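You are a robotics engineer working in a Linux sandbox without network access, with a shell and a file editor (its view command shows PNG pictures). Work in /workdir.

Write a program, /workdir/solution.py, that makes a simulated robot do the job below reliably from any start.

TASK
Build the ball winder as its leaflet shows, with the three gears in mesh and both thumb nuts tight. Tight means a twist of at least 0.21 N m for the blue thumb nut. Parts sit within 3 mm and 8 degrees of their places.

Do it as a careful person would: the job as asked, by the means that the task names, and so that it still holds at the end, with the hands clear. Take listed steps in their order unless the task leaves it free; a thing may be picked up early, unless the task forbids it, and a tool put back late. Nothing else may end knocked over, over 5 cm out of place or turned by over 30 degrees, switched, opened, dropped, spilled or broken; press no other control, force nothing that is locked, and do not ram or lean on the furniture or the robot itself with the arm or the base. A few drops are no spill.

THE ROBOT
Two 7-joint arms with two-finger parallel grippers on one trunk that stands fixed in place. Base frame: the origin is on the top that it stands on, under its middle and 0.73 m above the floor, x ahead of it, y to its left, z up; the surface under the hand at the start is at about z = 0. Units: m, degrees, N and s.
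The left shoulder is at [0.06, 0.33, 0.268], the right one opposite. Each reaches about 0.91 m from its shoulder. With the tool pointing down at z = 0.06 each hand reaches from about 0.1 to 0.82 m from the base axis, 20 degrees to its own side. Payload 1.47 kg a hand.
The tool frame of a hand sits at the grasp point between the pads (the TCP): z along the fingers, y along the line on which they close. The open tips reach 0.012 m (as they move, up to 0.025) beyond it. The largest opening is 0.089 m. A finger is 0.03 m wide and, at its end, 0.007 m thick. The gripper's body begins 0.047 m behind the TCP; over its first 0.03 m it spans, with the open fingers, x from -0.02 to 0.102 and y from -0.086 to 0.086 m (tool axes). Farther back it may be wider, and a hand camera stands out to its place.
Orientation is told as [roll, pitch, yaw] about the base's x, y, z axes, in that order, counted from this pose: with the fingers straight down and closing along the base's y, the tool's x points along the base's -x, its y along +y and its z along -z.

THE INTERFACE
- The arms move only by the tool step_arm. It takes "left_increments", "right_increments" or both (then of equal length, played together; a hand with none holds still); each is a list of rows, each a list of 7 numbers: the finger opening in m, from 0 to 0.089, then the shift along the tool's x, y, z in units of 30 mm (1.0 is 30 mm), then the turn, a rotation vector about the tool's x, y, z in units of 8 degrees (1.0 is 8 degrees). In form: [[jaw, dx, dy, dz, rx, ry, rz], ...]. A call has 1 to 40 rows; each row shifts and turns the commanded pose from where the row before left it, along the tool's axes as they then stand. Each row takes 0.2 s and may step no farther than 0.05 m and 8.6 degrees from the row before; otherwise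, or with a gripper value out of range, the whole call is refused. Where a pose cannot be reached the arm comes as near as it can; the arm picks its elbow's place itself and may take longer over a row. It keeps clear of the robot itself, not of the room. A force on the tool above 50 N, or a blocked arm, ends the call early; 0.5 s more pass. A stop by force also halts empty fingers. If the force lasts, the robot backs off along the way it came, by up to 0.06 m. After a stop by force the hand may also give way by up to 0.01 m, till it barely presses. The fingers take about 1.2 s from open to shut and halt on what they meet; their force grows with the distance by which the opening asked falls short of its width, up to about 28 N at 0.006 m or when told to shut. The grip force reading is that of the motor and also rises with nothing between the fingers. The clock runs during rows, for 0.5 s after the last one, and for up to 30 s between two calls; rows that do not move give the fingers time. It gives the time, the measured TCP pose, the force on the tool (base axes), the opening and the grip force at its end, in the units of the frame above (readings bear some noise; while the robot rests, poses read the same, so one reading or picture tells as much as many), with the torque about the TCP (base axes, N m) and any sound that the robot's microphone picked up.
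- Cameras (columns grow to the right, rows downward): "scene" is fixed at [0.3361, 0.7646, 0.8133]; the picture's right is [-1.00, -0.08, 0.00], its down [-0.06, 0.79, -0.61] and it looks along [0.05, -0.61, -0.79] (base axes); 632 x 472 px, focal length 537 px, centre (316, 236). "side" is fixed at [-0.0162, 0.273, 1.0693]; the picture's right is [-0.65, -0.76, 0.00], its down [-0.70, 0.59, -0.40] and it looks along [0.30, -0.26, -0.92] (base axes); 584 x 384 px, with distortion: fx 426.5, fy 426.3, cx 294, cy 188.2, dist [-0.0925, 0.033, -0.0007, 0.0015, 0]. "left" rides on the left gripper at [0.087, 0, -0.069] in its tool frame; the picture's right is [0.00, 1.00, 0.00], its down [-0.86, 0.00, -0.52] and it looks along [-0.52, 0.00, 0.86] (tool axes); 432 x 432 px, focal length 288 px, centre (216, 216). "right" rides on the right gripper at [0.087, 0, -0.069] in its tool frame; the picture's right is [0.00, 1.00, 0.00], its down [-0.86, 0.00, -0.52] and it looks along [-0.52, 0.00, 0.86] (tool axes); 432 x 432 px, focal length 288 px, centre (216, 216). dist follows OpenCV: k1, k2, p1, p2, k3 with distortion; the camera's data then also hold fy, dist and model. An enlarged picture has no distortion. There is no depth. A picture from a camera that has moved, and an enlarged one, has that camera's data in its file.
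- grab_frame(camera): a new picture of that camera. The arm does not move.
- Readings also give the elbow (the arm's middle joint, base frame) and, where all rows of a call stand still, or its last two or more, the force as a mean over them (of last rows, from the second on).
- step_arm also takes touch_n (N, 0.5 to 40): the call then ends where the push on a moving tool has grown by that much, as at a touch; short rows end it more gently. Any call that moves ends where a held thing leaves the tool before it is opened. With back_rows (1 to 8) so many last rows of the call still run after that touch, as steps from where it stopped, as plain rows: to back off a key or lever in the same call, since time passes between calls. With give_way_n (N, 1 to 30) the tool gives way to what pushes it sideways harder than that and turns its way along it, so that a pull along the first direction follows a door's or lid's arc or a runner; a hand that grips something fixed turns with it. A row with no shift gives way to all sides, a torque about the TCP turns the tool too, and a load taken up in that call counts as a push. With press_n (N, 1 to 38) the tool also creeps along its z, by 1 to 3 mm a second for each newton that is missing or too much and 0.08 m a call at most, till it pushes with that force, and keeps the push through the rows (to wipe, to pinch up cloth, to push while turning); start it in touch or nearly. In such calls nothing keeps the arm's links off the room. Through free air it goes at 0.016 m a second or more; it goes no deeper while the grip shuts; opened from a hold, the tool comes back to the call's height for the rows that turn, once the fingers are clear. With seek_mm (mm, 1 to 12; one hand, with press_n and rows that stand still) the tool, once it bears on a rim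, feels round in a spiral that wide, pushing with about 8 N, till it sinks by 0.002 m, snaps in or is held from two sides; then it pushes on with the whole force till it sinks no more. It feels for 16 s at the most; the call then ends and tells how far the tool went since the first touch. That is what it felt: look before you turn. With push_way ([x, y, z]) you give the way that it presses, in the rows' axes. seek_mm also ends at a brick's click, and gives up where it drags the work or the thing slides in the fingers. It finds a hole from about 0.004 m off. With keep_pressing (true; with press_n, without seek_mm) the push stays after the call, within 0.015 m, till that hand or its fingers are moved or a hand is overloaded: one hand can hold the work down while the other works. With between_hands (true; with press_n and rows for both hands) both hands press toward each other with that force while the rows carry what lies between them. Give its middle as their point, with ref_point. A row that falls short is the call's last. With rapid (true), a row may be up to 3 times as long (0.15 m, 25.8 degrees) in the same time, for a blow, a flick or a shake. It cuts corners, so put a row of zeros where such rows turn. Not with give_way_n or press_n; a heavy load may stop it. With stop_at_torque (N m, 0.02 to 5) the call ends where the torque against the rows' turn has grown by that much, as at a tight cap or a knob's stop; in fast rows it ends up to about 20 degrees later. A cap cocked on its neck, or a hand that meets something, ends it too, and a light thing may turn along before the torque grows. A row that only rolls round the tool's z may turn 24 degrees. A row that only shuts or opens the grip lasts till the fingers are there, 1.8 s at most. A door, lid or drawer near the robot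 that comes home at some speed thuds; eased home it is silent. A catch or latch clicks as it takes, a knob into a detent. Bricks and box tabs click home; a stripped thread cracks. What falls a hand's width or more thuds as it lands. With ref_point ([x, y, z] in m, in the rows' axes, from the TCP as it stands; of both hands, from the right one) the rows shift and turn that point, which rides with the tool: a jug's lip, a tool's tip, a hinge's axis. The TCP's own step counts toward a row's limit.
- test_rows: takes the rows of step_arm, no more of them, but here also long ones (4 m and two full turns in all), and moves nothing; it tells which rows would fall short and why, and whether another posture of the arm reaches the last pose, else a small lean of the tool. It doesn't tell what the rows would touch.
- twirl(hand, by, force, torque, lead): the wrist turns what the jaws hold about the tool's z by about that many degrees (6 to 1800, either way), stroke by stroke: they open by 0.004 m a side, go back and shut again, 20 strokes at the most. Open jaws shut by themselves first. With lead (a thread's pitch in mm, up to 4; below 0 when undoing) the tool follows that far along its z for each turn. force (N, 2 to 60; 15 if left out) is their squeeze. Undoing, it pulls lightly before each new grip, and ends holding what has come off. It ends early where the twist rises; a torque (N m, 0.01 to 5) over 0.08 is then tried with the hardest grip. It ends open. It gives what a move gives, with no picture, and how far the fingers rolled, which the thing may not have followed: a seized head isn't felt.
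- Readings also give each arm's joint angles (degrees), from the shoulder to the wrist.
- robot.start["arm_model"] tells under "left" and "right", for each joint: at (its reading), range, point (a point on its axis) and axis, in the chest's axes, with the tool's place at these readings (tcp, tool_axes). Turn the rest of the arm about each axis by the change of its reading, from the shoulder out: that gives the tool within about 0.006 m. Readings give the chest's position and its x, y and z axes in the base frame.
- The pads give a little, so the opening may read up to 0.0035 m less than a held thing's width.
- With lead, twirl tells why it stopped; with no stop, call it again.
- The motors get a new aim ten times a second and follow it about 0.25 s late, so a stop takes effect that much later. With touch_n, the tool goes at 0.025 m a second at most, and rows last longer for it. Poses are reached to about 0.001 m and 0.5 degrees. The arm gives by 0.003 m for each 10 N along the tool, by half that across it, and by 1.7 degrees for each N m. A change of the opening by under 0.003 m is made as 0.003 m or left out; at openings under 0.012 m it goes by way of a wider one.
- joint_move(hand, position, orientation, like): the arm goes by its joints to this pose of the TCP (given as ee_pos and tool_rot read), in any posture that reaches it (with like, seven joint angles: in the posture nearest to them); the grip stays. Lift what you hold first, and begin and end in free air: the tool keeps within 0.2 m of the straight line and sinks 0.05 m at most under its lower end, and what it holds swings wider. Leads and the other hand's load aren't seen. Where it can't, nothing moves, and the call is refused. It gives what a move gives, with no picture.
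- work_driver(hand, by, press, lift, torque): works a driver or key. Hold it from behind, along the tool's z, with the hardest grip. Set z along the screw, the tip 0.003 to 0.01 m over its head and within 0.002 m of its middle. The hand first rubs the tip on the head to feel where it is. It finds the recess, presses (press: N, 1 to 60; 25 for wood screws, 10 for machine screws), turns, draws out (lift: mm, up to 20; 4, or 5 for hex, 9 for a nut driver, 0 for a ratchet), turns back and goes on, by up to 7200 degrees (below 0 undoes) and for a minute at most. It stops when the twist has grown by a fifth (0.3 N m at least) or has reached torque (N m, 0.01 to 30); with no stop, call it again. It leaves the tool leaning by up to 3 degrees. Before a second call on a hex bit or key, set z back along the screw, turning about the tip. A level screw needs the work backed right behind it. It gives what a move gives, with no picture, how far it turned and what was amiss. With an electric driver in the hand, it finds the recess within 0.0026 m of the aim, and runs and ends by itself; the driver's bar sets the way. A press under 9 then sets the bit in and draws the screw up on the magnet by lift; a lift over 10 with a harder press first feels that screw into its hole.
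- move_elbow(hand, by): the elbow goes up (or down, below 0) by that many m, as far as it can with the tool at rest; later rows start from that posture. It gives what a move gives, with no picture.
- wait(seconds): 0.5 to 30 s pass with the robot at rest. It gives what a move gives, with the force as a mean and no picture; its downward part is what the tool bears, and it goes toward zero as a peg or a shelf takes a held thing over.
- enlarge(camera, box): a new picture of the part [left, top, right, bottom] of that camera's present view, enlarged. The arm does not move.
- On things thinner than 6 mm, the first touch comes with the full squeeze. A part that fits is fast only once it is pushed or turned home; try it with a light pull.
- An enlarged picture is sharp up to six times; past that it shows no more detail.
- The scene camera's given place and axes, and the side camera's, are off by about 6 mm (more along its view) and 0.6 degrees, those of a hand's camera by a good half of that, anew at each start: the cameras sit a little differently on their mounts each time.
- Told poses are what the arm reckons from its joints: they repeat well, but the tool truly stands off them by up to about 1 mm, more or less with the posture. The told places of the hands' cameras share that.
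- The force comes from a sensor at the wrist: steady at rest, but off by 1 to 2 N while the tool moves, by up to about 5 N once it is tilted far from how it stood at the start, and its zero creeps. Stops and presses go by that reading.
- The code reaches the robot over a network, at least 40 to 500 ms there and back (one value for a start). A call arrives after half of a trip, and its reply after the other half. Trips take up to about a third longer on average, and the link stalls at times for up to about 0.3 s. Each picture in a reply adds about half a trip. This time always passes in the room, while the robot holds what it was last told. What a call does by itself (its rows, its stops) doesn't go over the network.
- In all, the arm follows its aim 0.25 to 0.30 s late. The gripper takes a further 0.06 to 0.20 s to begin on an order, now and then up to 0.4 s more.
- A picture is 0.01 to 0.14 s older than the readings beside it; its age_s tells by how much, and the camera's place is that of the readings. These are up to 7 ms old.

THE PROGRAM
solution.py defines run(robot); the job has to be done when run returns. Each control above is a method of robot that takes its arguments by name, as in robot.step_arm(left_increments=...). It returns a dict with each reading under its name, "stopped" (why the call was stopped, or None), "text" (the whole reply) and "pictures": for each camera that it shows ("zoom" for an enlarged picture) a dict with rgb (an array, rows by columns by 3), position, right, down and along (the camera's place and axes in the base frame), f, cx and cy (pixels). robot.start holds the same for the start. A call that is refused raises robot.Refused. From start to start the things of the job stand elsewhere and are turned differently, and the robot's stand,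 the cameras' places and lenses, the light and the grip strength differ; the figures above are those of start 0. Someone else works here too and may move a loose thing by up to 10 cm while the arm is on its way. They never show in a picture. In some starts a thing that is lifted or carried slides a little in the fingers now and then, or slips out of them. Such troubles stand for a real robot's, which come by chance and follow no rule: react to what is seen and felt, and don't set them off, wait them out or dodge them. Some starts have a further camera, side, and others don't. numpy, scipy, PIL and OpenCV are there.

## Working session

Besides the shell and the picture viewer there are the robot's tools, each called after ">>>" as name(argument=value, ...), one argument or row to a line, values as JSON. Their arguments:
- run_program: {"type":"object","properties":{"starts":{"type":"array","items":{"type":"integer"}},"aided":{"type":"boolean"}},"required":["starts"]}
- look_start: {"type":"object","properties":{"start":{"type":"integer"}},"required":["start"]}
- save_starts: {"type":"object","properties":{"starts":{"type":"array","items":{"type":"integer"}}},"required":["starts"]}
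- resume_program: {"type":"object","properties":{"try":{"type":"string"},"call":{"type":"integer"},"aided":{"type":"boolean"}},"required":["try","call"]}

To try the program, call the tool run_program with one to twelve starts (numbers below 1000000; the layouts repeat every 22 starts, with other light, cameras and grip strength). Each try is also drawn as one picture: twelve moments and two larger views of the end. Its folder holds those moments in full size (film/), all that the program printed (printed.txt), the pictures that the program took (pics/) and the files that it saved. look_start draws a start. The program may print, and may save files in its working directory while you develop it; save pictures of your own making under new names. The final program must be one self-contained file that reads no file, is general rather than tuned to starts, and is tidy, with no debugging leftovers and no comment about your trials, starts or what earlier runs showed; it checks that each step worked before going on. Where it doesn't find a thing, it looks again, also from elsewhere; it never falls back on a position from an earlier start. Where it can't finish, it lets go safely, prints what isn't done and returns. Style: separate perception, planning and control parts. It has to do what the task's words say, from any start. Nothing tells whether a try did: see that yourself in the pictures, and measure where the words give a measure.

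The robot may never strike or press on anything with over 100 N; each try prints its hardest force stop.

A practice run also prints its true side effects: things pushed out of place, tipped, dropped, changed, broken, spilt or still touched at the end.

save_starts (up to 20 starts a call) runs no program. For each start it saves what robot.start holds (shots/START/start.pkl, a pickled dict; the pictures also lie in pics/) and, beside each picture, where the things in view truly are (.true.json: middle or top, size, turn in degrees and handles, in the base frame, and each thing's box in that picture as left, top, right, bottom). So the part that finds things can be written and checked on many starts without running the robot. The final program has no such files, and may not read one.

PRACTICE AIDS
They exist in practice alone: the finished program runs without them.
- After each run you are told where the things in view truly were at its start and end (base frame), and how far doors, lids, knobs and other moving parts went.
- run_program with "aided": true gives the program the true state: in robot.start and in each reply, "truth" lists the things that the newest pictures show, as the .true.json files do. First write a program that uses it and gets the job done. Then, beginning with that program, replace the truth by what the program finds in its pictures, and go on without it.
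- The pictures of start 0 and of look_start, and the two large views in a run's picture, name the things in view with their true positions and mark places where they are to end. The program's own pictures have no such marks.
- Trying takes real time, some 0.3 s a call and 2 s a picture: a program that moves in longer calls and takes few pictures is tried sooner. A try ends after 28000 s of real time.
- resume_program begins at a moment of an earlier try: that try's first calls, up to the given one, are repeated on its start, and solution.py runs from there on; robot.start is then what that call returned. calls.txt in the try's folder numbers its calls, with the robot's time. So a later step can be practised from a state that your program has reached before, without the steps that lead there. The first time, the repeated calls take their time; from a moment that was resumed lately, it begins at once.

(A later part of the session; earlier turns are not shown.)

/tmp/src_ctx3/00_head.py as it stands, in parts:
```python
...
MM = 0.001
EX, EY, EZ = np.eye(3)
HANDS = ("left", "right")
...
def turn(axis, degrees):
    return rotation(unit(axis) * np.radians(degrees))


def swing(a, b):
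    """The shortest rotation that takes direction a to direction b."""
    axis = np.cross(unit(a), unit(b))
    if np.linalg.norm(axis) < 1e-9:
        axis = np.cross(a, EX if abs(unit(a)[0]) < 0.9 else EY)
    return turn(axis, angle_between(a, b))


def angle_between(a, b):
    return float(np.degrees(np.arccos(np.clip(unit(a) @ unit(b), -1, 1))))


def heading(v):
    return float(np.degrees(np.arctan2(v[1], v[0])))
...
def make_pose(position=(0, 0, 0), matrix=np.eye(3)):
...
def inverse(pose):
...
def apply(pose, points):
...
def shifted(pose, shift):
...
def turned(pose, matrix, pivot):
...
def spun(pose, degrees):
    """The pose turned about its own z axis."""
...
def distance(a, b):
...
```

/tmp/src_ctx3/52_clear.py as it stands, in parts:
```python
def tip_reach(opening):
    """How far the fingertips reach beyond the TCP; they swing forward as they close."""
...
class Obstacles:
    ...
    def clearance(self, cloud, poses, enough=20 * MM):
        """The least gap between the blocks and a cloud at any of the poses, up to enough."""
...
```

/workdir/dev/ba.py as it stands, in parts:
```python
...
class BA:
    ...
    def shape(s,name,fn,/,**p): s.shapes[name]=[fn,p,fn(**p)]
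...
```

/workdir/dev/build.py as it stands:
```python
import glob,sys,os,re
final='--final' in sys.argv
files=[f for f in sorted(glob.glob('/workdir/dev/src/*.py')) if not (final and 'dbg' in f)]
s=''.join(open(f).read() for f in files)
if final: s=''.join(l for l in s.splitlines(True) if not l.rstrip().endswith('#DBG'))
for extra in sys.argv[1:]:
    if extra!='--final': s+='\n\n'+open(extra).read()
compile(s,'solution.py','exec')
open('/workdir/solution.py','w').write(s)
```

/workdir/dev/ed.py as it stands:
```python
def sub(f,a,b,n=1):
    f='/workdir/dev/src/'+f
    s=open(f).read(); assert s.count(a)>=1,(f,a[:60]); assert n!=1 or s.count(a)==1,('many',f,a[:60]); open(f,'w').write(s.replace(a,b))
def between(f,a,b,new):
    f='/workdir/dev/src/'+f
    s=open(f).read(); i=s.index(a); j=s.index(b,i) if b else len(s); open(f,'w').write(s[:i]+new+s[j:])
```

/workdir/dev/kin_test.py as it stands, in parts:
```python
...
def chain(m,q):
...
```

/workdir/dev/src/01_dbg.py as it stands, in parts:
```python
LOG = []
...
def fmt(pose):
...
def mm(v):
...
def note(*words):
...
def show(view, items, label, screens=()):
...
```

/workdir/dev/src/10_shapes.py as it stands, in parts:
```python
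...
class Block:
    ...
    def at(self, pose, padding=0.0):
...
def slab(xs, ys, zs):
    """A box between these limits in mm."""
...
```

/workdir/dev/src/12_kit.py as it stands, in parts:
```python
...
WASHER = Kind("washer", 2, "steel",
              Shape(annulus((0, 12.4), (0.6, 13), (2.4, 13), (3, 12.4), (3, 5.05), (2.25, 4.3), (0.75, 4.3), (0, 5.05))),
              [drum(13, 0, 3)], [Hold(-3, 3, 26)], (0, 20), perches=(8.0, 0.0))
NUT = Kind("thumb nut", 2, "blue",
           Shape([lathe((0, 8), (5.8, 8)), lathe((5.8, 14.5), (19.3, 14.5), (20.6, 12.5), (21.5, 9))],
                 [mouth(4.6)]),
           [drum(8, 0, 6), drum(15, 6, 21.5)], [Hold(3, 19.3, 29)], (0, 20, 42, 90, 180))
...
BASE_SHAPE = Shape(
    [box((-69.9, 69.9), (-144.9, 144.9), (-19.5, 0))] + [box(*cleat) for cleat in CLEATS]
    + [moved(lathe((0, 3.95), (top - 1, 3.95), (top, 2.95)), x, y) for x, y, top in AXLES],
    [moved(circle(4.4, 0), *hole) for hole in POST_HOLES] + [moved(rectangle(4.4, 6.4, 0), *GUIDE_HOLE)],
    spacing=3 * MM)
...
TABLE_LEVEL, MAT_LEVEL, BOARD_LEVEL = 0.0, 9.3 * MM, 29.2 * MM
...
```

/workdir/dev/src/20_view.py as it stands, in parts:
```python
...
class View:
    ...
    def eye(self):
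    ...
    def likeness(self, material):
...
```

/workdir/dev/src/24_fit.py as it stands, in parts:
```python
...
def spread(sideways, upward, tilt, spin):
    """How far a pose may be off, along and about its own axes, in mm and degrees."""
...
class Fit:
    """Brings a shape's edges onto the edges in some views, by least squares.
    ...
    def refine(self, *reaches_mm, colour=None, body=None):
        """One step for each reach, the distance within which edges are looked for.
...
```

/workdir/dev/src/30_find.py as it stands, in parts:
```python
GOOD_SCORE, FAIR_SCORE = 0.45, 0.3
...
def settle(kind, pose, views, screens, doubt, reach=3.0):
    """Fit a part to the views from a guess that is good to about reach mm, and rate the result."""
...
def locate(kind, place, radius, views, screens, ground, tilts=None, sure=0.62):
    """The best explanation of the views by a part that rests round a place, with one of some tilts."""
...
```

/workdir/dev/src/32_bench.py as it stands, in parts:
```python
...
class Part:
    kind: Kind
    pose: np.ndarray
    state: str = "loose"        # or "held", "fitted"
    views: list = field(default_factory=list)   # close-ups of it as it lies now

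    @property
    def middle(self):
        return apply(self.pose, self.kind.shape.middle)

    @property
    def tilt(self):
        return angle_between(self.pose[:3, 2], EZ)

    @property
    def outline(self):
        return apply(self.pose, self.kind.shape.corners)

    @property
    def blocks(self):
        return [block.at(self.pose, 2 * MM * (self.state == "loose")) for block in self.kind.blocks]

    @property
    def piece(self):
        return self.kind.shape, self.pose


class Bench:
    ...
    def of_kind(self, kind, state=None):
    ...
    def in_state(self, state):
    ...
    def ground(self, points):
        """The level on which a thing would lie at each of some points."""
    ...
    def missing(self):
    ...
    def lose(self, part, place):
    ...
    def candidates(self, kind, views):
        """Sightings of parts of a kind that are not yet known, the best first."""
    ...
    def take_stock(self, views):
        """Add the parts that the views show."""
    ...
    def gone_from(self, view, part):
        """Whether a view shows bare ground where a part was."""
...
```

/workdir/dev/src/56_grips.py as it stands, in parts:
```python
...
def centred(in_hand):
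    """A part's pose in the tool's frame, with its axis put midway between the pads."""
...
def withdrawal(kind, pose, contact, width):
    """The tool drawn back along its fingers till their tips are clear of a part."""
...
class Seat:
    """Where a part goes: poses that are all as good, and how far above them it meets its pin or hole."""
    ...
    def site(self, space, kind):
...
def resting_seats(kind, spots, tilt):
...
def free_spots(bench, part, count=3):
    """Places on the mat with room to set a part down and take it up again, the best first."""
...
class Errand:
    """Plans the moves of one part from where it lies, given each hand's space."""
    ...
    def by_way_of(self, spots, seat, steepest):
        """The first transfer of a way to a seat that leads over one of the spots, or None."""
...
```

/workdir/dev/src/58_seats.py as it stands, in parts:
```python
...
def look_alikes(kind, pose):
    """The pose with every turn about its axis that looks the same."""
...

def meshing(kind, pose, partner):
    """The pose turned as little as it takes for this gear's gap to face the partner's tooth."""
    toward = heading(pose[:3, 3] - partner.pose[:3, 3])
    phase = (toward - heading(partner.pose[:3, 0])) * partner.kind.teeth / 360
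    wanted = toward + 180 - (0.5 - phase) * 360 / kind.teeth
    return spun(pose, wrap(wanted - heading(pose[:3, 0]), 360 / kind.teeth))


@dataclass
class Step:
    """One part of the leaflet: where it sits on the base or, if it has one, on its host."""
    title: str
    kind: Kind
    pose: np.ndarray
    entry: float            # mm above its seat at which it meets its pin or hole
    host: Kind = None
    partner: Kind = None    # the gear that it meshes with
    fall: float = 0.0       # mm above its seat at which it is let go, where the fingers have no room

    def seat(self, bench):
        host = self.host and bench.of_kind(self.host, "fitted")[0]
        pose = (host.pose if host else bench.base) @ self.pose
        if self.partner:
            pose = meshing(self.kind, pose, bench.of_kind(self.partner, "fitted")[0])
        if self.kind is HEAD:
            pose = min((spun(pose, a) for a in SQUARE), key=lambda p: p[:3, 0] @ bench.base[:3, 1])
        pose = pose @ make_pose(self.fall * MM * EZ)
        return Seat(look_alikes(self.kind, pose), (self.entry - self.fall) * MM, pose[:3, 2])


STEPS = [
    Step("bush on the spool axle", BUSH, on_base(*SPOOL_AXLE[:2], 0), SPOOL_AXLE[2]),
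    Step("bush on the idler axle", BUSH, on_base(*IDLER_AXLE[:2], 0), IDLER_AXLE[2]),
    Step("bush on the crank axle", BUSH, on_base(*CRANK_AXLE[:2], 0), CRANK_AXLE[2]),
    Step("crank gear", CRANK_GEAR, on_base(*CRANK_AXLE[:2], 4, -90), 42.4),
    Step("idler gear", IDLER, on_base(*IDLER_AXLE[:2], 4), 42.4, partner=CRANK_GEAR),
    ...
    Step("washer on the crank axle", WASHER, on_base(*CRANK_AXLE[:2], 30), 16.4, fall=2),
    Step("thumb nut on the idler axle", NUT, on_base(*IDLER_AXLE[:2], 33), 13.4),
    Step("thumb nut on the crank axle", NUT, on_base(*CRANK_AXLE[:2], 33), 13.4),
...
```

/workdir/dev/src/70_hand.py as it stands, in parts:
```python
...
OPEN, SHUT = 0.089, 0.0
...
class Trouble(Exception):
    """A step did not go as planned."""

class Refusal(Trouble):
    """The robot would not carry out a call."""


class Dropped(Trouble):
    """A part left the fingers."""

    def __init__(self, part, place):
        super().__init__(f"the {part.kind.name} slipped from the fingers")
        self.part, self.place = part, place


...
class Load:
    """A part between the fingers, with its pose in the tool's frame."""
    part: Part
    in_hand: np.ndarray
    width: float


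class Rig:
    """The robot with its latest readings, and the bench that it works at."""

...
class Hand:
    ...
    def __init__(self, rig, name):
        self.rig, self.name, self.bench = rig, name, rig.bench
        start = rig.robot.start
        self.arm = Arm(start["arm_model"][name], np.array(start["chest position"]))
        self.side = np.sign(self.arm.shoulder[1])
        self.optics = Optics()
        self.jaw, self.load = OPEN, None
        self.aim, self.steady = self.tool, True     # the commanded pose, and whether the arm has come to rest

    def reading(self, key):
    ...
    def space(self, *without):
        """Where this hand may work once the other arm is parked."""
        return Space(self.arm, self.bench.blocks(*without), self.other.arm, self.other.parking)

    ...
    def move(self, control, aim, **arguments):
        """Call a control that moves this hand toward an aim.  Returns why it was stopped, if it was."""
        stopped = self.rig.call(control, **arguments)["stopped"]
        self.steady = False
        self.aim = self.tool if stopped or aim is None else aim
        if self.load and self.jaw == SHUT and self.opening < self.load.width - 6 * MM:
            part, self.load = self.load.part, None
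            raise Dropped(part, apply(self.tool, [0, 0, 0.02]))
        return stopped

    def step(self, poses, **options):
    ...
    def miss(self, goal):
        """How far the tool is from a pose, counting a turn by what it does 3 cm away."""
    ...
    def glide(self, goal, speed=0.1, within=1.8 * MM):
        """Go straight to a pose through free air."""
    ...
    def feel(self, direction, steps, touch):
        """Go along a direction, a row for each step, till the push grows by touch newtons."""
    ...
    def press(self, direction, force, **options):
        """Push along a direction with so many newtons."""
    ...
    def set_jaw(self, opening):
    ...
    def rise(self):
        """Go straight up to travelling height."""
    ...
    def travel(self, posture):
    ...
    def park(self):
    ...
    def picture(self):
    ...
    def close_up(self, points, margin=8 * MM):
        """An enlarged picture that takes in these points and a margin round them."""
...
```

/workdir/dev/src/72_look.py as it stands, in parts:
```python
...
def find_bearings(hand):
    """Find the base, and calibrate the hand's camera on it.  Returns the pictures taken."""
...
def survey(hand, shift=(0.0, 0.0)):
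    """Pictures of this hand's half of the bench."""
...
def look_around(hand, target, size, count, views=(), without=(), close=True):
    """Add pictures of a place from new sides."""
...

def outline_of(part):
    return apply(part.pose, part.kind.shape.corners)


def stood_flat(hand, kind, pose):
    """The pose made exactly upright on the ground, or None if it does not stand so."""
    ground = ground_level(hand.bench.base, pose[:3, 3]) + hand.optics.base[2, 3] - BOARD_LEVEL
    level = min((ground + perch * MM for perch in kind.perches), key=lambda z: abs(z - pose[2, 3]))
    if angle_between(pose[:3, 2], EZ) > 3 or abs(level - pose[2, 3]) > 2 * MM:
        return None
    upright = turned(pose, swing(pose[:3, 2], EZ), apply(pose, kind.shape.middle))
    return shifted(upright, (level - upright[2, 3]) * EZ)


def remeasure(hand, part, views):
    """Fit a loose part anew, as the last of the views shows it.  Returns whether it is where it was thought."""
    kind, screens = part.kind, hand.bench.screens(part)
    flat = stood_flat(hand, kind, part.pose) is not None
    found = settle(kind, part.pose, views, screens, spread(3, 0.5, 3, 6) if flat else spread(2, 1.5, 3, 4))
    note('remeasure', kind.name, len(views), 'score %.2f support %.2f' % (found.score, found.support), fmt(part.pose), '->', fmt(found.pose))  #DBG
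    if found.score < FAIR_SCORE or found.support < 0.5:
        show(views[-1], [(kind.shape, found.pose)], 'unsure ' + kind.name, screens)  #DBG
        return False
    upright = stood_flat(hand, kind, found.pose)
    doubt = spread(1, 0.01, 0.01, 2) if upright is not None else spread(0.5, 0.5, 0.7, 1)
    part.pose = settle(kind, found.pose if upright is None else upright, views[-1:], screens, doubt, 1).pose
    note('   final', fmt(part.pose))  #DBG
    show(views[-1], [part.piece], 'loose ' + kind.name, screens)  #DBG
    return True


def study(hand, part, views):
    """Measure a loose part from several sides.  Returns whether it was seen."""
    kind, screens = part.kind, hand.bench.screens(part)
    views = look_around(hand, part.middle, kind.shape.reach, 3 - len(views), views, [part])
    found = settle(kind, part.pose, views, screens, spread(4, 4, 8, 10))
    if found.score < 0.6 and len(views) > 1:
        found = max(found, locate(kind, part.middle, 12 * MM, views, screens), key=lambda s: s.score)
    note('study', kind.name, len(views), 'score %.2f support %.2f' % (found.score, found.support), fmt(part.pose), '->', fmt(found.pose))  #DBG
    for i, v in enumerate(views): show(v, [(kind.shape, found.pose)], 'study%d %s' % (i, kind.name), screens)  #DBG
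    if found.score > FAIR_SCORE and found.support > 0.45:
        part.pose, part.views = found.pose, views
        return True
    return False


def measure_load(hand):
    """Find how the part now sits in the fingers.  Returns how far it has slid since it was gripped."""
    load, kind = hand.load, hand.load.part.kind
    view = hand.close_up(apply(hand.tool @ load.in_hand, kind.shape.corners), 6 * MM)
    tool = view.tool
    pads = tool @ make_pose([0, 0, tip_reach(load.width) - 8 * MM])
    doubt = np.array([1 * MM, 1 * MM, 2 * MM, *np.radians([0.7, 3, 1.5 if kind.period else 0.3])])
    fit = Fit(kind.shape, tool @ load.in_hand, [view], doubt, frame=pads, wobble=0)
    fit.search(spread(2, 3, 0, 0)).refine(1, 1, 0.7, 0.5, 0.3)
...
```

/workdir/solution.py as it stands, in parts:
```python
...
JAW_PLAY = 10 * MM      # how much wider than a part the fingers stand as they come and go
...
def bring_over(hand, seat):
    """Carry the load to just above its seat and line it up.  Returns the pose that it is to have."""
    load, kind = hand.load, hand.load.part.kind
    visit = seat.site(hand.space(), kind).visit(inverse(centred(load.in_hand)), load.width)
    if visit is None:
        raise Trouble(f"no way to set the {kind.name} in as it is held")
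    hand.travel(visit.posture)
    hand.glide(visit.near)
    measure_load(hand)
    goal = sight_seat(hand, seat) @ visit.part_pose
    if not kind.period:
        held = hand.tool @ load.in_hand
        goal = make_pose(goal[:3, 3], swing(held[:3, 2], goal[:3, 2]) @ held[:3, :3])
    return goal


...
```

```bash
cd /workdir/dev; cat > /tmp/e1.py <<'EOF'
import sys; sys.path.insert(0,'/workdir/dev')
from ed import *
sub('70_hand.py','''    """A part between the fingers, with its pose in the tool's frame."""
    part: Part
    in_hand: np.ndarray
    width: float
''','''    """A part between the fingers, with its pose in the tool's frame."""
    part: Part
    in_hand: np.ndarray
    width: float

    def visit(self, space, seat):
        return seat.site(space, self.part.kind).visit(inverse(centred(self.in_hand)), self.width)
''')
sub('70_hand.py','''        self.jaw, self.load = OPEN, None
''','''        self.jaw, self.load = OPEN, None
        self.barred = []                            # tool poses at which something went wrong
''')
sub('70_hand.py','self.other.arm, self.other.parking)','self.other.arm, self.other.parking, self.barred)')
sub('70_hand.py','''    @property
    def cloud(self):''','''    @property
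    def held(self):
        """The pose of the part between the fingers."""
        return self.tool @ self.load.in_hand

    @property
    def cloud(self):''')
sub('70_hand.py','''            part, self.load = self.load.part, None
            raise Dropped(part, apply(self.tool, [0, 0, 0.02]))
''','''            part, self.load = self.load.part, None
            self.bench.lose(part, apply(self.tool, [0, 0, 0.02]))
            raise Dropped(f"the {part.kind.name} slipped from the fingers")
''')
between('70_hand.py','''    """A part left the fingers."""''','''

@dataclass
class Load''','''    """A part left the fingers."""
''')
between('72_look.py','def outline_of(part)','def stood_flat','')
between('72_look.py','def remeasure(hand',None,'''def remeasure(hand, part, views):
    """Fit a loose part anew, as the last of the views shows it.  Returns whether it is where it was thought."""
    kind, screens = part.kind, hand.bench.screens(part)
    flat = stood_flat(hand, kind, part.pose) is not None
    found = settle(kind, part.pose, views, screens, spread(3, 0.5, 3, 6) if flat else spread(2, 1.5, 3, 4))
    upright = stood_flat(hand, kind, found.pose)
    doubt = spread(1, 0.01, 0.01, 2) if upright is not None else spread(0.5, 0.5, 0.7, 1)
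    last = settle(kind, found.pose if upright is None else upright, views[-1:], screens, doubt, 1)
    sure = found.support > 0.5 and last.support > 0.42 and min(found.score, last.score) > FAIR_SCORE
    note('remeasure', kind.name, len(views), 'score %.2f %.2f support %.2f %.2f' % (found.score, last.score, found.support, last.support), fmt(part.pose), '->', fmt(last.pose), 'OK' if sure else 'UNSURE')  #DBG
    show(views[-1], [(kind.shape, last.pose)], ('loose ' if sure else 'unsure ') + kind.name, screens)  #DBG
    if sure:
        part.pose = last.pose
    return sure


def study(hand, part, views=()):
    """Measure a loose part from several sides.  Returns whether it was seen."""
    kind, screens = part.kind, hand.bench.screens(part)
    views = look_around(hand, part.middle, kind.shape.reach, 3 - len(views), views, [part])
    if len(views) < 2:
        return False
    found = settle(kind, part.pose, views, screens, spread(4, 4, 8, 10))
    for tilts in (kind.rests, range(10, 180, 20)):
        if found.score < 0.6 - 0.15 * (tilts != kind.rests) and max(v.likeness(kind.colour).mean() for v in views) > 0.02:
            other = locate(kind, part.middle, 12 * MM, views, screens, hand.bench.ground, tilts)
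            found = max(found, other, key=lambda sighting: sighting.score)
    note('study', kind.name, len(views), 'score %.2f support %.2f' % (found.score, found.support), fmt(part.pose), '->', fmt(found.pose))  #DBG
    for i, v in enumerate(views): show(v, [(kind.shape, found.pose)], 'study%d %s' % (i, kind.name), screens)  #DBG
    if found.score < FAIR_SCORE or found.support < 0.45:
        return False
    part.pose, part.views = found.pose, views
    return True


def measure_load(hand):
    """Find how the part now sits in the fingers.  Returns whether the picture showed that."""
    load, kind = hand.load, hand.load.part.kind
    view = hand.close_up(apply(hand.held, kind.shape.corners), 10 * MM)
    pads = view.tool @ make_pose([0, 0, tip_reach(load.width) - 8 * MM])
    doubt = np.array([1 * MM, 1 * MM, 2 * MM, *np.radians([0.7, 3, 1.5 if kind.period else 0.3])])

    def fitted(pose, doubt):
        return Fit(kind.shape, pose, [view], doubt, frame=pads, wobble=0)

    def near(pose):
        return fitted(pose, doubt).search(spread(2, 3, 0, 0)).refine(1, 1, 0.7, 0.5, 0.3)

    fit = near(view.tool @ load.in_hand)
    for tilt in (0, 10, -10, 20, -20):
        if fit.support < 0.55:
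            tilted = turned(view.tool @ load.in_hand, turn(pads[:3, 1], tilt), pads[:3, 3])
            slid = fitted(tilted, 4 * doubt).search(np.array([8 * MM, 0, 12 * MM, 0, 0.1, 0])).refine(2, 1.5, 1)
            fit = max(fit, near(slid.pose), key=lambda f: f.support - 0.05 * (f is not fit))
    note('in hand', kind.name, 'support %.2f' % fit.support, fmt(inverse(load.in_hand) @ inverse(view.tool) @ fit.pose))  #DBG
    show(view, [(kind.shape, fit.pose)], 'held ' + kind.name)  #DBG
    if fit.support > 0.4:
        load.in_hand = inverse(view.tool) @ fit.pose
    return fit.support > 0.4


def sight_base(hand, place):
    """How the base, with all that is fitted, seems moved at a place, from where the hand now stands."""
    bench, view = hand.bench, hand.picture()
    screens = [(hand.load.part.kind.shape, hand.held)] + [part.piece for part in bench.in_state("loose")]
    fit = Fit(BASE_SHAPE, bench.base, [view], spread(1, 0.7, 0.01, 0.1), screens, frame=make_pose(place),
              riders=[part.piece for part in bench.in_state("fitted")], wobble=0)
    fit.refine(2, 1.5, 1, 0.7, 0.5)
    note('sight', 'support %.2f' % fit.support, mm(fit.values[:3]), 'sd', mm(fit.errors[:3]))  #DBG
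    show(view, [(s, fit.motion @ p) for s, p in fit.pieces], 'sight', screens + fit.pieces)  #DBG
    return fit.motion if fit.support > 0.3 else np.eye(4)


def sight_mate(hand, mate, motion):
    """Note how a fitted part has turned on its axle.  Returns how it seems moved, given how the base does."""
    view = hand.close_up(mate.outline)
    screens = hand.bench.screens(mate) + [(hand.load.part.kind.shape, hand.held)]
    fit = Fit(mate.kind.shape, motion @ mate.pose, [view], spread(0.6, 0.4, 0.7, 4), screens,
              frame=motion @ mate.pose, wobble=0)
    fit.search(spread(0.9, 0, 0, 7)).refine(1, 1, 0.7, 0.5)
    note('mate', mate.kind.name, 'support %.2f seen %.0f' % (fit.support, fit.seen / MM), fmt(inverse(motion @ mate.pose) @ fit.pose))  #DBG
    show(view, [(mate.kind.shape, fit.pose)], 'mate', screens)  #DBG
    if fit.support < 0.45 or fit.seen < 40 * MM:
        return motion
    mate.pose = spun(mate.pose, np.degrees(fit.values[5]))
    return fit.pose @ inverse(mate.pose)


def check_seated(hand, part):
    """Look at a part that has been set in, and note how it is turned.  Returns whether it sits right."""
    kind, screens = part.kind, hand.bench.screens(part)
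    views = [hand.close_up(part.outline)]
    for _ in range(3):
        found = settle(kind, part.pose, views, screens, spread(1, 1, 1.5, 5), 1.5)
        off = inverse(part.pose) @ found.pose
        note('seated', kind.name, len(views), 'score %.2f support %.2f' % (found.score, found.support), fmt(off))  #DBG
        show(views[-1], [(kind.shape, found.pose)], 'seated ' + kind.name, screens)  #DBG
        if (found.support > 0.5 and found.score > 0.1 and np.linalg.norm(off[:3, 3]) < 2.5 * MM
                and angle_between(off[:3, 2], EZ) < 4):
            part.pose = spun(part.pose, heading(off[:3, 0]) * bool(kind.period))
            return True
        if len(views) < 3:
            views = look_around(hand, part.middle, kind.shape.reach, 1, views, [part])
    return False


def find_on_seat(hand, kind, seat):
    """A part that stands on its seat's pin or in its hole, at whatever height, or None."""
    screens = hand.bench.screens()
    views = look_around(hand, apply(seat.poses[0], kind.shape.middle), kind.shape.reach + seat.entry / 2, 2)
    guesses = [shifted(seat.poses[0], height * seat.axis) for height in np.arange(0, seat.entry + 3 * MM, 3 * MM)]
    found = max((settle(kind, guess, views, screens, spread(1.5, 1.5, 4, 8), 2) for guess in guesses),
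                key=lambda sighting: sighting.score)
    note('on seat', kind.name, 'score %.2f support %.2f' % (found.score, found.support), fmt(inverse(seat.poses[0]) @ found.pose))  #DBG
    return Part(kind, found.pose, views=views) if found.score > FAIR_SCORE and found.support > 0.55 else None
''')
EOF
python3 /tmp/e1.py
cat > src/74_handle.py <<'EOF'


THREAD_PITCH = 1.25     # mm
TIGHT = 0.3             # N m; well over the 0.21 that is asked for


def paces(*stretches):
    """Row lengths for stretches of (length, longest row), at most 40 in all."""
    steps = []
    for length, pace in stretches:
        if length > 0.05 * MM:
            count = int(np.ceil(length / pace))
            steps += [length / count] * count
    return steps[:40]


def take(hand, transfer):
    """From the high pose of a transfer: close in on its part, grip it and lift it."""
    part, visit = transfer.part, transfer.pick
    kind, planned = part.kind, part.pose @ transfer.in_part
    hand.barred.append(planned)
    hand.glide(visit.near)
    if not remeasure(hand, part, part.views + [hand.close_up(part.outline)]):
        hand.barred.pop()
        part.views, part.doubtful = [], True
        raise Trouble(f"the {kind.name} does not lie as it did")
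    contact = part.pose @ transfer.in_part
    if not kind.period:
        matrix = swing(contact[:3, :3] @ transfer.in_part[2, :3], planned[:3, :3] @ transfer.in_part[2, :3]).T
        contact = make_pose(contact[:3, 3], contact[:3, :3])
    near = contact @ inverse(visit.contact) @ visit.near
    hand.glide(near)
    way = (contact - hand.aim)[:3, 3]
    hand.feel(way, paces((np.linalg.norm(way), 4 * MM)), 6)
    arrived = hand.miss(contact) < 2.5 * MM
    if arrived:
        hand.set_jaw(SHUT)
    note('gripped', kind.name, arrived, 'opening %.1f of %.1f' % (hand.opening / MM, transfer.width / MM), fmt(inverse(hand.tool) @ part.pose), 'F', hand.force)  #DBG
    if not (arrived and -4.5 * MM < hand.opening - transfer.width < 2 * MM):
        hand.set_jaw(transfer.width + JAW_PLAY)
        hand.glide(near)
        part.views, part.doubtful = [], True
        raise Trouble(f"the fingers did not close on the {kind.name}")
    hand.barred.pop()
    if part.outline[:, 2].min() > hand.bench.ground(part.middle) + 5 * MM and kind is WASHER:
        hand.bench.perches.append(slab((-9, 9), (-9, 9), (-8, 0)).at(part.pose))
    part.state, part.views = "held", []
    hand.load = Load(part, inverse(hand.tool) @ part.pose, transfer.width)
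    hand.glide(shifted(hand.aim, 30 * MM * EZ), 0.06)
    measure_load(hand)
    hand.rise()


def carry_to(hand, seat):
    """Bring the load to a little way above a seat.  Returns the pose that it is to have there."""
    visit = hand.load.visit(hand.space(), seat)
    if visit is None:
        raise Trouble(f"there is no way to set the {hand.load.part.kind.name} down as it is held")
    hand.barred.append(visit.contact)
    hand.travel(visit.posture)
    hand.glide(visit.near)
    hand.barred.pop()
    return visit.part_pose


def aim_at(hand, step, pose):
    """Where the load has to go, as the hand's camera sees it from here, given about where that is."""
    bench, kind = hand.bench, step.kind
    motion = sight_base(hand, pose[:3, 3])
    mate, near = step.mate(bench), hand.aim
    if mate:
        aside = near @ make_pose([-kind.shape.high[0] * bool(step.host), 0, 0])
        if hand.space().obstacles.clearance(hand.cloud, between([near, aside])) > 3 * MM:
            hand.glide(aside)
        seen = sight_mate(hand, mate, motion)
        motion = seen if step.host else motion
        pose = nearest(step.seat(bench).poses, pose)
        hand.glide(near)
    if not measure_load(hand):
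        raise Trouble(f"the camera does not show how the {kind.name} is held")
    goal = motion @ pose
    if not kind.period:
        goal = make_pose(goal[:3, 3], swing(hand.held[:3, 2], goal[:3, 2]) @ hand.held[:3, :3])
    return goal


def height_over(hand, goal):
    return float((hand.held - goal)[:3, 3] @ goal[:3, 2])


def slide_on(hand, goal, entry, home, seek):
    """Set the load on its pin or into its hole and slide it down.  Returns whether it got to a height."""
    axis, part = goal[:3, 2], hand.load.part
    hand.glide(shifted(goal, (entry + 3 * MM) * axis) @ inverse(hand.load.in_hand), 0.04)
    note('lined up', fmt(inverse(goal) @ hand.held), 'F', hand.force)  #DBG
    rest = hand.force  #DBG
    beyond_seat = 0 if part.kind is WASHER else 2 * MM
    hand.feel(-axis, paces((6 * MM, MM), (entry - 7 * MM, 3 * MM), (4 * MM + beyond_seat, MM)), 6)
    note('slid', fmt(inverse(goal) @ hand.held), 'dF', hand.force - rest, hand.rig.readings['stopped'])  #DBG
    if height_over(hand, goal) > home:
        hand.press(-axis, 8, seek_mm=seek)
        note('sought', fmt(inverse(goal) @ hand.held), 'dF', hand.force - rest, hand.rig.readings['stopped'])  #DBG
    if height_over(hand, goal) > home and height_over(hand, goal) < entry - 3 * MM:
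        hand.press(-axis, 20)
        note('pushed', fmt(inverse(goal) @ hand.held), 'dF', hand.force - rest, hand.rig.readings['stopped'])  #DBG
    measure_load(hand)
    note('   left', fmt(inverse(goal) @ hand.held))  #DBG
    return height_over(hand, goal) < home + 0.7 * MM


def draw_off(hand, goal, entry):
    """Lift the load clear of its pin or hole again."""
    hand.glide(shifted(hand.aim, max(0, entry + 12 * MM - height_over(hand, goal)) * goal[:3, 2]), 0.04, 5 * MM)


def let_go(hand, pose, state):
    """Open the fingers, with the part at this pose, and draw them back and up."""
    load, tool = hand.load, hand.aim
    hand.set_jaw(load.width + JAW_PLAY)
    hand.load, load.part.pose, load.part.state = None, pose, state
    hand.glide(withdrawal(load.part.kind, pose, tool, load.width), 0.06, 4 * MM)
    hand.rise()


def screw_down(hand, goal):
    """Turn a nut that stands on its thread till it is tight.  Returns whether it then sits on its seat."""
    load, axis = hand.load, goal[:3, 2]
    for _ in range(7):
        hand.jaw = load.width + JAW_PLAY
        stopped = hand.move("twirl", None, hand=hand.name, by=900, lead=THREAD_PITCH, torque=TIGHT)
        height = height_over(hand, goal)
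        note('twirl', fmt(inverse(goal) @ hand.held), stopped)  #DBG
        if stopped and "torque asked" in stopped:
            return height < 2 * MM
        if stopped and "nothing" in stopped or height < -3 * MM:
            break
        upright = make_pose(goal[:3, 3] + max(height, 0) * axis, swing(hand.held[:3, 2], axis) @ hand.held[:3, :3])
        hand.glide(upright @ inverse(load.in_hand), 0.02)
    return False


def set_in(hand, step):
    """Carry the load to its seat, fit it there and let go."""
    part, kind = hand.load.part, step.kind
    for seek in (2, 3, 4):
        seat = step.seat(hand.bench)
        pose = carry_to(hand, seat)
        goal = aim_at(hand, step, pose)
        if slide_on(hand, goal, seat.entry, step.home * MM, seek):
            done = kind is not NUT or screw_down(hand, goal)
            pose = nearest(step.seat(hand.bench).poses, goal)
            let_go(hand, shifted(pose, -step.fall * MM * seat.axis), "fitted")
            if done and check_seated(hand, part):
                return
            hand.bench.lose(part, part.middle)
            raise Dropped(f"the {kind.name} does not sit right")
        draw_off(hand, goal, seat.entry)
        hand.rise()
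    raise Trouble(f"the {kind.name} does not go on")


def set_down(hand, seat):
    """Lay the load down on the ground at a seat."""
    part, pose = hand.load.part, carry_to(hand, seat)
    measure_load(hand)
    hand.glide(shifted(pose, 8 * MM * EZ) @ inverse(hand.load.in_hand), 0.05)
    hand.feel(-EZ, paces((12 * MM, MM)), 3)
    note('set down', part.kind.name, fmt(pose), fmt(hand.held), hand.rig.readings['stopped'])  #DBG
    part.doubtful = True
    let_go(hand, make_pose([*hand.held[:2, 3], pose[2, 3]], pose[:3, :3]), "loose")
EOF
cat > src/80_job.py <<'EOF'


# =============================================================================
# JOB
# =============================================================================

class Job:
    """Works through the leaflet."""
    PATIENCE = 12       # attempts at one step

    def __init__(self, robot):
        self.rig = Rig(robot)
        self.bench, self.hands = self.rig.bench, self.rig.hands

    def free_hand(self, name):
        """The hand of this name, with the other one out of its way."""
        self.hands[name].other.park()
        return self.hands[name]

    def hand_near(self, place):
        return self.free_hand("left" if place[1] > 0 else "right")

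    def get_ready(self):
        for hand in self.hands.values():
            hand.park()
        views = []
        for name in HANDS:
            hand = self.free_hand(name)
            views += find_bearings(hand) + survey(hand)
        self.bench.base = hand.optics.base
        self.bench.take_stock(views)
        for kind, s, al in LOG: note('stock', kind.name, '%.2f' % s.score, fmt(s.pose), al)  #DBG
        for kind in self.bench.missing():
            self.search(kind, views)

    # ---- parts that are not where they were

    def outlooks(self, kind):
        """More and more pictures: first round where a part of this kind was last, then all over the bench."""
        place = self.bench.traces.get(kind)
        if place is not None:
            place = np.append(place[:2], MAT_LEVEL)
            hand = self.hand_near(place)
            yield look_around(hand, place, 0.03, 3, close=False)
            for angle in range(0, 360, 120):
                aside = place + turn(EZ, angle) @ EX * 0.11
                yield look_around(hand, aside, 0.03, 2, close=False)
        for shift in ((0, 0), (-0.06, -0.09), (0.05, 0.09)):
            for name in HANDS:
                yield survey(self.free_hand(name), shift)

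    def search(self, kind, views=()):
        """Look for a missing part till it is found.  Returns whether it was."""
        note('search', kind.name)  #DBG
        views, mirages = list(views), []
        for more in itertools.chain([[]], self.outlooks(kind)):
            views += more
            for sighting in self.bench.candidates(kind, views)[:2] if len(views) > 1 else ():
                part = Part(kind, sighting.pose)
                note('   candidate %.2f' % sighting.score, fmt(part.pose))  #DBG
                if sighting.score > 0.15 and all(distance(part.middle, place) > 0.02 for place in mirages):
                    if study(self.hand_near(part.middle), part):
                        self.bench.parts.append(part)
                        return True
                    mirages.append(part.middle)
        return False

    def still_there(self, hand, part):
        """From above a part, check on it and on its neighbours.  Returns whether the plan for it holds."""
        bench, wide = self.bench, hand.picture()
        gone = [other for other in bench.in_state("loose")
                if distance(other.middle, part.middle) < 0.18 and bench.gone_from(wide, other)]
        if not gone:
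            views, doubtful = [hand.close_up(part.outline)], part.doubtful or part.tilt > 2 and not part.views
            before, part.doubtful = part.pose, False
            if not doubtful and remeasure(hand, part, part.views + views):
                part.views = part.views[-3:] + views
                return distance(before[:3, 3], part.pose[:3, 3]) < 5 * MM
            if study(hand, part, views):
                return False
        for other in gone or [part]:
            note('gone', other.kind.name, fmt(other.pose)); show(wide, [other.piece], 'gone')  #DBG
            bench.lose(other, other.middle)
        for other in gone:
            self.search(other.kind)
        return False

    # ---- one step

    def plan(self, step):
        """The best transfer of a part to the step's seat or, failing that, toward it."""
        bench, seat = self.bench, step.seat(self.bench)
        steepest = 0 if step.kind is NUT else 180
        errands = [Errand({name: hand.space(part) for name, hand in self.hands.items()}, part)
                   for part in bench.of_kind(step.kind, "loose")]
        transfers = [transfer for errand in errands if (transfer := errand.to(seat, steepest))]
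        if transfers:
            return min(transfers, key=lambda transfer: transfer.cost), True
        for errand in errands:
            if transfer := errand.by_way_of(free_spots(bench, errand.part), seat, steepest):
                return transfer, False
        for part in (errand.part for errand in errands):
            if not study(self.hand_near(part.middle), part):
                bench.lose(part, part.middle)
        for hand in self.hands.values():
            hand.barred.clear()
        raise Trouble(f"there is no way to take the {step.kind.name}")

    def attempt(self, step):
        """Get on with a step.  Returns whether it is done."""
        if not self.bench.of_kind(step.kind, "loose") and not self.search(step.kind):
            raise Impasse(f"the {step.kind.name} is nowhere to be seen")
        transfer, direct = self.plan(step)
        hand = self.free_hand(transfer.hand)
        note('plan', step.title, hand.name, 'direct' if direct else 'STAGED', 'cost %.1f' % transfer.cost, fmt(transfer.in_part))  #DBG
        hand.travel(transfer.pick.posture)
        hand.set_jaw(transfer.width + JAW_PLAY)
        if not self.still_there(hand, transfer.part):
            return False
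        take(hand, transfer)
        if direct:
            set_in(hand, step)
        else:
            set_down(hand, transfer.seat)
        return direct

    def lay_aside(self, hand):
        """Put down what a hand holds, in a free spot or else where it came from."""
        part, space = hand.load.part, hand.space()
        spots = free_spots(self.bench, part)
        tilts = [0] * part.kind.stands + [part.kind.lies] * bool(part.kind.lies)
        seats = [seat for tilt in tilts for seat in resting_seats(part.kind, spots, tilt)]
        origin = Seat(look_alikes(part.kind, part.pose), 15 * MM, EZ)
        set_down(hand, next((seat for seat in seats if hand.load.visit(space, seat)), origin))

    def recover(self):
        """Leave both hands empty and up in the air."""
        for hand in self.hands.values():
            for _ in range(3):
                try:
                    hand.rise()
                    if hand.load:
                        self.lay_aside(hand)
                    break
                except Trouble as trouble:
                    note('RECOVER', trouble)  #DBG
                    continue

    def fell_into_place(self, step):
        """After a part was lost over its seat, look whether it is on it.  Returns whether it sits right."""
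        bench, kind = self.bench, step.kind
        seat, place = step.seat(bench), bench.traces[kind]
        if distance(place[:2], seat.poses[0][:2, 3]) > 0.06:
            return False
        hand = self.hand_near(place)
        home = shifted(seat.poses[0], -step.fall * MM * seat.axis)
        part = find_on_seat(hand, kind, Seat([home], step.entry * MM, seat.axis))
        if part is None:
            return False
        bench.parts.append(part)
        if distance(part.pose[:3, 3], home[:3, 3]) < 2.5 * MM and kind is not NUT:
            part.pose, part.state = spun(home, heading((inverse(home) @ part.pose)[:3, 0])), "fitted"
        return part.state == "fitted"

    def carry_out(self, step):
        note('=====', step.title)  #DBG
        last = "it was not got into place"
        for _ in range(self.PATIENCE):
            try:
                if self.attempt(step):
                    return
            except Trouble as trouble:
                note('TROUBLE', trouble)  #DBG
                last = str(trouble)
                self.recover()
                if isinstance(trouble, Dropped) and self.fell_into_place(step):
                    return
        raise Impasse(last)

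    def stand_back(self):
        self.recover()
        for hand in self.hands.values():
            try:
                hand.park()
            except Trouble as trouble:
                print(f"The {hand.name} arm is not parked: {trouble}")


def run(robot):
    job, done = Job(robot), 0
    try:
        job.get_ready()
        for step in STEPS:
            job.carry_out(step)
            done += 1
        print("The ball winder is built.")
    except (Trouble, Impasse) as reason:
        print(f"Stopped: {reason}.  Not done: {', '.join(step.title for step in STEPS[done:])}.")
    job.stand_back()
EOF
cat > /tmp/e2.py <<'EOF'
import sys; sys.path.insert(0,'/workdir/dev')
from ed import *
sub('74_handle.py','''    if not kind.period:
        matrix = swing(contact[:3, :3] @ transfer.in_part[2, :3], planned[:3, :3] @ transfer.in_part[2, :3]).T
        contact = make_pose(contact[:3, 3], contact[:3, :3])
''','')
sub('70_hand.py','''class Refusal(Trouble):''','''class Impasse(Exception):
    """The job cannot go on."""


class Refusal(Trouble):''')
sub('32_bench.py','''    views: list = field(default_factory=list)   # close-ups of it as it lies now
''','''    views: list = field(default_factory=list)   # close-ups of it as it lies now
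    doubtful: bool = False      # whether it may have moved since it was measured
''')
sub('58_seats.py','''def meshing(''','''def nearest(poses, pose):
    return min(poses, key=lambda other: np.linalg.norm(other - pose))


def meshing(''')
sub('58_seats.py','''    def seat(self, bench):
        host = self.host and bench.of_kind(self.host, "fitted")[0]
        pose = (host.pose if host else bench.base) @ self.pose
        if self.partner:
            pose = meshing(self.kind, pose, bench.of_kind(self.partner, "fitted")[0])
''','''    home: float = 1.5       # mm above its seat to which a push must at least bring it

    def mate(self, bench):
        """The fitted part whose turn matters to this one, if there is one."""
        return next(iter(bench.of_kind(self.host or self.partner, "fitted")), None)

    def seat(self, bench):
        pose = (self.mate(bench).pose if self.host else bench.base) @ self.pose
        if self.partner:
            pose = meshing(self.kind, pose, self.mate(bench))
''')
sub('58_seats.py','''fingers have no room

    home''','''fingers have no room
    home''')
sub('58_seats.py','33), 13.4)','33), 13.4, home=8.5)',2)
sub('58_seats.py','fall=2)','fall=2, home=3)',2)
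EOF
python3 /tmp/e2.py; python3 build.py && echo ok
```

```text
ok
```

>>> run_program(
  starts=[0,14,17,6],
)

```text
start 0: the program ran to its end; ended at 702 s after 371 calls; force stops 0; side effects: none; picture: runs/021_start0/film.png
truly, at the start (base frame, m): flanged brass bush middle [0.232, 0.357, 0.024], turned -105.0 degrees; flanged brass bush middle [0.431, 0.221, 0.024], turned -127.0 degrees; flanged brass bush middle [0.17, -0.012, 0.015], turned -179.0 degrees; large crank gear middle [0.336, 0.287, 0.035], turned 174.0 degrees; white idler gear middle [0.419, 0.481, 0.019], turned -95.0 degrees; black spool gear middle [0.502, 0.204, 0.023], turned 38.0 degrees; steel axle washer middle [0.225, 0.13, 0.019], turned -90.0 degrees; steel axle washer middle [0.225, 0.07, 0.019], turned -90.0 degrees; crank grip middle [0.474, 0.398, 0.037], turned -114.0 degrees; slanted spool head middle [0.193, -0.27, 0.064], turned 132.0 degrees; spool disc middle [0.485, -0.096, 0.019], turned 123.0 degrees; winding spool middle [0.265, -0.374, 0.048], turned 123.0 degrees; wire yarn guide middle [0.335, -0.34, 0.08], turned -90.0 degrees; green tension post middle [0.175, 0.099, 0.026], turned 56.0 degrees; green tension post middle [0.428, -0.244, 0.035], turned 66.0 degrees; blue thumb nut middle [0.504, 0.051, 0.02], turned 95.0 degrees
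truly, at the end (base frame, m): flanged brass bush middle [0.355, -0.026, 0.044], turned -90.0 degrees; flanged brass bush middle [0.431, 0.221, 0.024], turned -127.0 degrees; flanged brass bush middle [0.17, -0.012, 0.015], turned -179.0 degrees; large crank gear middle [0.336, 0.287, 0.035], turned 174.0 degrees; white idler gear middle [0.419, 0.481, 0.019], turned -95.0 degrees; black spool gear middle [0.502, 0.204, 0.023], turned 38.0 degrees; steel axle washer middle [0.225, 0.13, 0.019], turned -90.0 degrees; steel axle washer middle [0.225, 0.07, 0.019], turned -90.0 degrees; crank grip middle [0.474, 0.398, 0.037], turned -114.0 degrees; slanted spool head middle [0.193, -0.27, 0.064], turned 132.0 degrees; spool disc middle [0.485, -0.096, 0.019], turned 123.0 degrees; winding spool middle [0.265, -0.374, 0.048], turned 123.0 degrees; wire yarn guide middle [0.335, -0.34, 0.08], turned -90.0 degrees; green tension post middle [0.175, 0.099, 0.026], turned 56.0 degrees; green tension post middle [0.428, -0.244, 0.035], turned 66.0 degrees; blue thumb nut middle [0.504, 0.051, 0.02], turned 95.0 degrees
Stopped: there is no way to take the brass bush.  Not done: bush on the idler axle, bush on the crank axle, crank gear, idler gear, spool gear, washer on the idler axle, washer on the crank axle, thumb nut on the idler axle, thumb nut on the crank axle, crank grip, spool head, spool disc, winding spool, inner tension post, outer tension post, yarn guide.

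start 14: the program ran to its end; ended at 2363 s after 1249 calls; force stops 0; side effects: none; picture: runs/021_start14/film.png
truly, at the start (base frame, m): flanged brass bush middle [0.451, 0.274, 0.024], turned 0.0 degrees; flanged brass bush middle [0.512, 0.248, 0.024], turned -89.0 degrees; flanged brass bush middle [0.186, 0.361, 0.024], turned 101.0 degrees; large crank gear middle [0.35, 0.26, 0.035], turned -90.0 degrees; white idler gear middle [0.536, 0.383, 0.022], turned -62.0 degrees; black spool gear middle [0.371, 0.383, 0.023], turned -79.0 degrees; steel axle washer middle [0.225, 0.08, 0.019], turned -90.0 degrees; steel axle washer middle [0.225, 0.02, 0.019], turned -90.0 degrees; crank grip middle [0.523, 0.094, 0.037], turned -92.0 degrees; slanted spool head middle [0.192, -0.228, 0.064], turned 152.0 degrees; spool disc middle [0.448, -0.423, 0.019], turned 11.0 degrees; winding spool middle [0.531, -0.263, 0.048], turned 61.0 degrees; wire yarn guide middle [0.335, -0.39, 0.08], turned -90.0 degrees; green tension post middle [0.331, -0.437, 0.035], turned -104.0 degrees; green tension post middle [0.327, -0.188, 0.035], turned 75.0 degrees; blue thumb nut middle [0.201, -0.135, 0.02], turned -22.0 degrees
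truly, at the end (base frame, m): flanged brass bush middle [0.355, -0.023, 0.044], turned -124.0 degrees; flanged brass bush middle [0.355, -0.075, 0.044], turned 43.0 degrees; flanged brass bush middle [0.355, 0.062, 0.044], turned -19.0 degrees; large crank gear middle [0.355, 0.062, 0.059], turned -91.0 degrees; white idler gear middle [0.355, -0.022, 0.045], turned 167.0 degrees; black spool gear middle [0.355, -0.076, 0.047], turned 90.0 degrees; steel axle washer middle [0.355, -0.022, 0.06], turned 129.0 degrees; steel axle washer middle [0.355, 0.062, 0.06], turned 46.0 degrees; crank grip middle [0.357, 0.103, 0.072], turned -30.0 degrees; slanted spool head middle [0.366, 0.269, 0.064], turned 165.0 degrees; spool disc middle [0.448, -0.423, 0.019], turned 11.0 degrees; winding spool middle [0.531, -0.263, 0.048], turned 61.0 degrees; wire yarn guide middle [0.335, -0.39, 0.08], turned -90.0 degrees; green tension post middle [0.331, -0.437, 0.035], turned -104.0 degrees; green tension post middle [0.327, -0.188, 0.035], turned 75.0 degrees; blue thumb nut middle [0.355, -0.022, 0.072], turned -99.0 degrees
Stopped: the spool head does not go on.  Not done: spool head, spool disc, winding spool, inner tension post, outer tension post, yarn guide.

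start 17: the program ran to its end; ended at 2292 s after 1242 calls; force stops 0; side effects: winder head is still touched; picture: runs/021_start17/film.png
truly, at the start (base frame, m): flanged brass bush middle [0.232, 0.354, 0.024], turned -73.0 degrees; flanged brass bush middle [0.365, 0.308, 0.024], turned -150.0 degrees; flanged brass bush middle [0.489, 0.053, 0.024], turned 86.0 degrees; large crank gear middle [0.35, 0.21, 0.035], turned -90.0 degrees; white idler gear middle [0.544, 0.348, 0.022], turned 141.0 degrees; black spool gear middle [0.477, 0.227, 0.023], turned -6.0 degrees; steel axle washer middle [0.225, 0.03, 0.019], turned -90.0 degrees; steel axle washer middle [0.225, -0.03, 0.019], turned -90.0 degrees; crank grip middle [0.5, 0.155, 0.037], turned 31.0 degrees; slanted spool head middle [0.289, -0.287, 0.064], turned 150.0 degrees; spool disc middle [0.207, -0.191, 0.019], turned -10.0 degrees; winding spool middle [0.512, -0.132, 0.048], turned 156.0 degrees; wire yarn guide middle [0.335, -0.44, 0.08], turned -90.0 degrees; green tension post middle [0.541, -0.262, 0.035], turned -26.0 degrees; green tension post middle [0.27, -0.342, 0.035], turned 169.0 degrees; blue thumb nut middle [0.174, -0.08, 0.014], turned 0.0 degrees
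truly, at the end (base frame, m): flanged brass bush middle [0.355, 0.012, 0.044], turned 152.0 degrees; flanged brass bush middle [0.355, -0.073, 0.044], turned -39.0 degrees; flanged brass bush middle [0.355, -0.126, 0.044], turned -8.0 degrees; large crank gear middle [0.355, 0.012, 0.059], turned -91.0 degrees; white idler gear middle [0.355, -0.072, 0.045], turned -113.0 degrees; black spool gear middle [0.355, -0.126, 0.047], turned -94.0 degrees; steel axle washer middle [0.355, 0.012, 0.06], turned 27.0 degrees; steel axle washer middle [0.355, -0.073, 0.06], turned -60.0 degrees; crank grip middle [0.356, 0.053, 0.072], turned 105.0 degrees; slanted spool head middle [0.304, -0.379, 0.372], turned 0.0 degrees; spool disc middle [0.207, -0.191, 0.019], turned -10.0 degrees; winding spool middle [0.512, -0.132, 0.048], turned 156.0 degrees; wire yarn guide middle [0.335, -0.44, 0.08], turned -90.0 degrees; green tension post middle [0.541, -0.262, 0.035], turned -26.0 degrees; green tension post middle [0.27, -0.342, 0.035], turned 169.0 degrees; blue thumb nut middle [0.355, 0.012, 0.072], turned -65.0 degrees
Stopped: the spool head is nowhere to be seen.  Not done: spool head, spool disc, winding spool, inner tension post, outer tension post, yarn guide.

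start 6: the program ran to its end; ended at 2695 s after 1231 calls; force stops 0; side effects: none; picture: runs/021_start6/film.png
truly, at the start (base frame, m): flanged brass bush middle [0.358, 0.36, 0.024], turned 129.0 degrees; flanged brass bush middle [0.529, 0.293, 0.024], turned 113.0 degrees; flanged brass bush middle [0.448, 0.288, 0.024], turned -109.0 degrees; large crank gear middle [0.35, 0.26, 0.035], turned -90.0 degrees; white idler gear middle [0.19, 0.305, 0.022], turned -2.0 degrees; black spool gear middle [0.201, 0.215, 0.023], turned 87.0 degrees; steel axle washer middle [0.225, 0.08, 0.019], turned -90.0 degrees; steel axle washer middle [0.225, 0.02, 0.019], turned -90.0 degrees; crank grip middle [0.258, 0.348, 0.037], turned -98.0 degrees; slanted spool head middle [0.467, -0.168, 0.064], turned 19.0 degrees; spool disc middle [0.484, -0.434, 0.019], turned -117.0 degrees; winding spool middle [0.531, -0.285, 0.048], turned 148.0 degrees; wire yarn guide middle [0.335, -0.39, 0.08], turned -90.0 degrees; green tension post middle [0.229, -0.296, 0.035], turned -14.0 degrees; green tension post middle [0.28, -0.427, 0.035], turned 50.0 degrees; blue thumb nut middle [0.384, -0.205, 0.02], turned -36.0 degrees
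truly, at the end (base frame, m): flanged brass bush middle [0.355, 0.061, 0.044], turned -5.0 degrees; flanged brass bush middle [0.355, -0.024, 0.044], turned 7.0 degrees; flanged brass bush middle [0.355, -0.077, 0.044], turned -33.0 degrees; large crank gear middle [0.355, 0.061, 0.059], turned -91.0 degrees; white idler gear middle [0.355, -0.024, 0.045], turned 68.0 degrees; black spool gear middle [0.355, -0.077, 0.047], turned 83.0 degrees; steel axle washer middle [0.355, -0.024, 0.06], turned 59.0 degrees; steel axle washer middle [0.355, 0.061, 0.06], turned 45.0 degrees; crank grip middle [0.355, 0.102, 0.072], turned 169.0 degrees; slanted spool head middle [0.364, 0.289, 0.064], turned 165.0 degrees; spool disc middle [0.484, -0.435, 0.019], turned -117.0 degrees; winding spool middle [0.531, -0.286, 0.048], turned 149.0 degrees; wire yarn guide middle [0.335, -0.391, 0.08], turned -90.0 degrees; green tension post middle [0.229, -0.297, 0.035], turned -14.0 degrees; green tension post middle [0.28, -0.428, 0.035], turned 50.0 degrees; blue thumb nut middle [0.355, -0.024, 0.072], turned -11.0 degrees
Stopped: the spool head does not go on.  Not done: spool head, spool disc, winding spool, inner tension post, outer tension post, yarn guide.
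```

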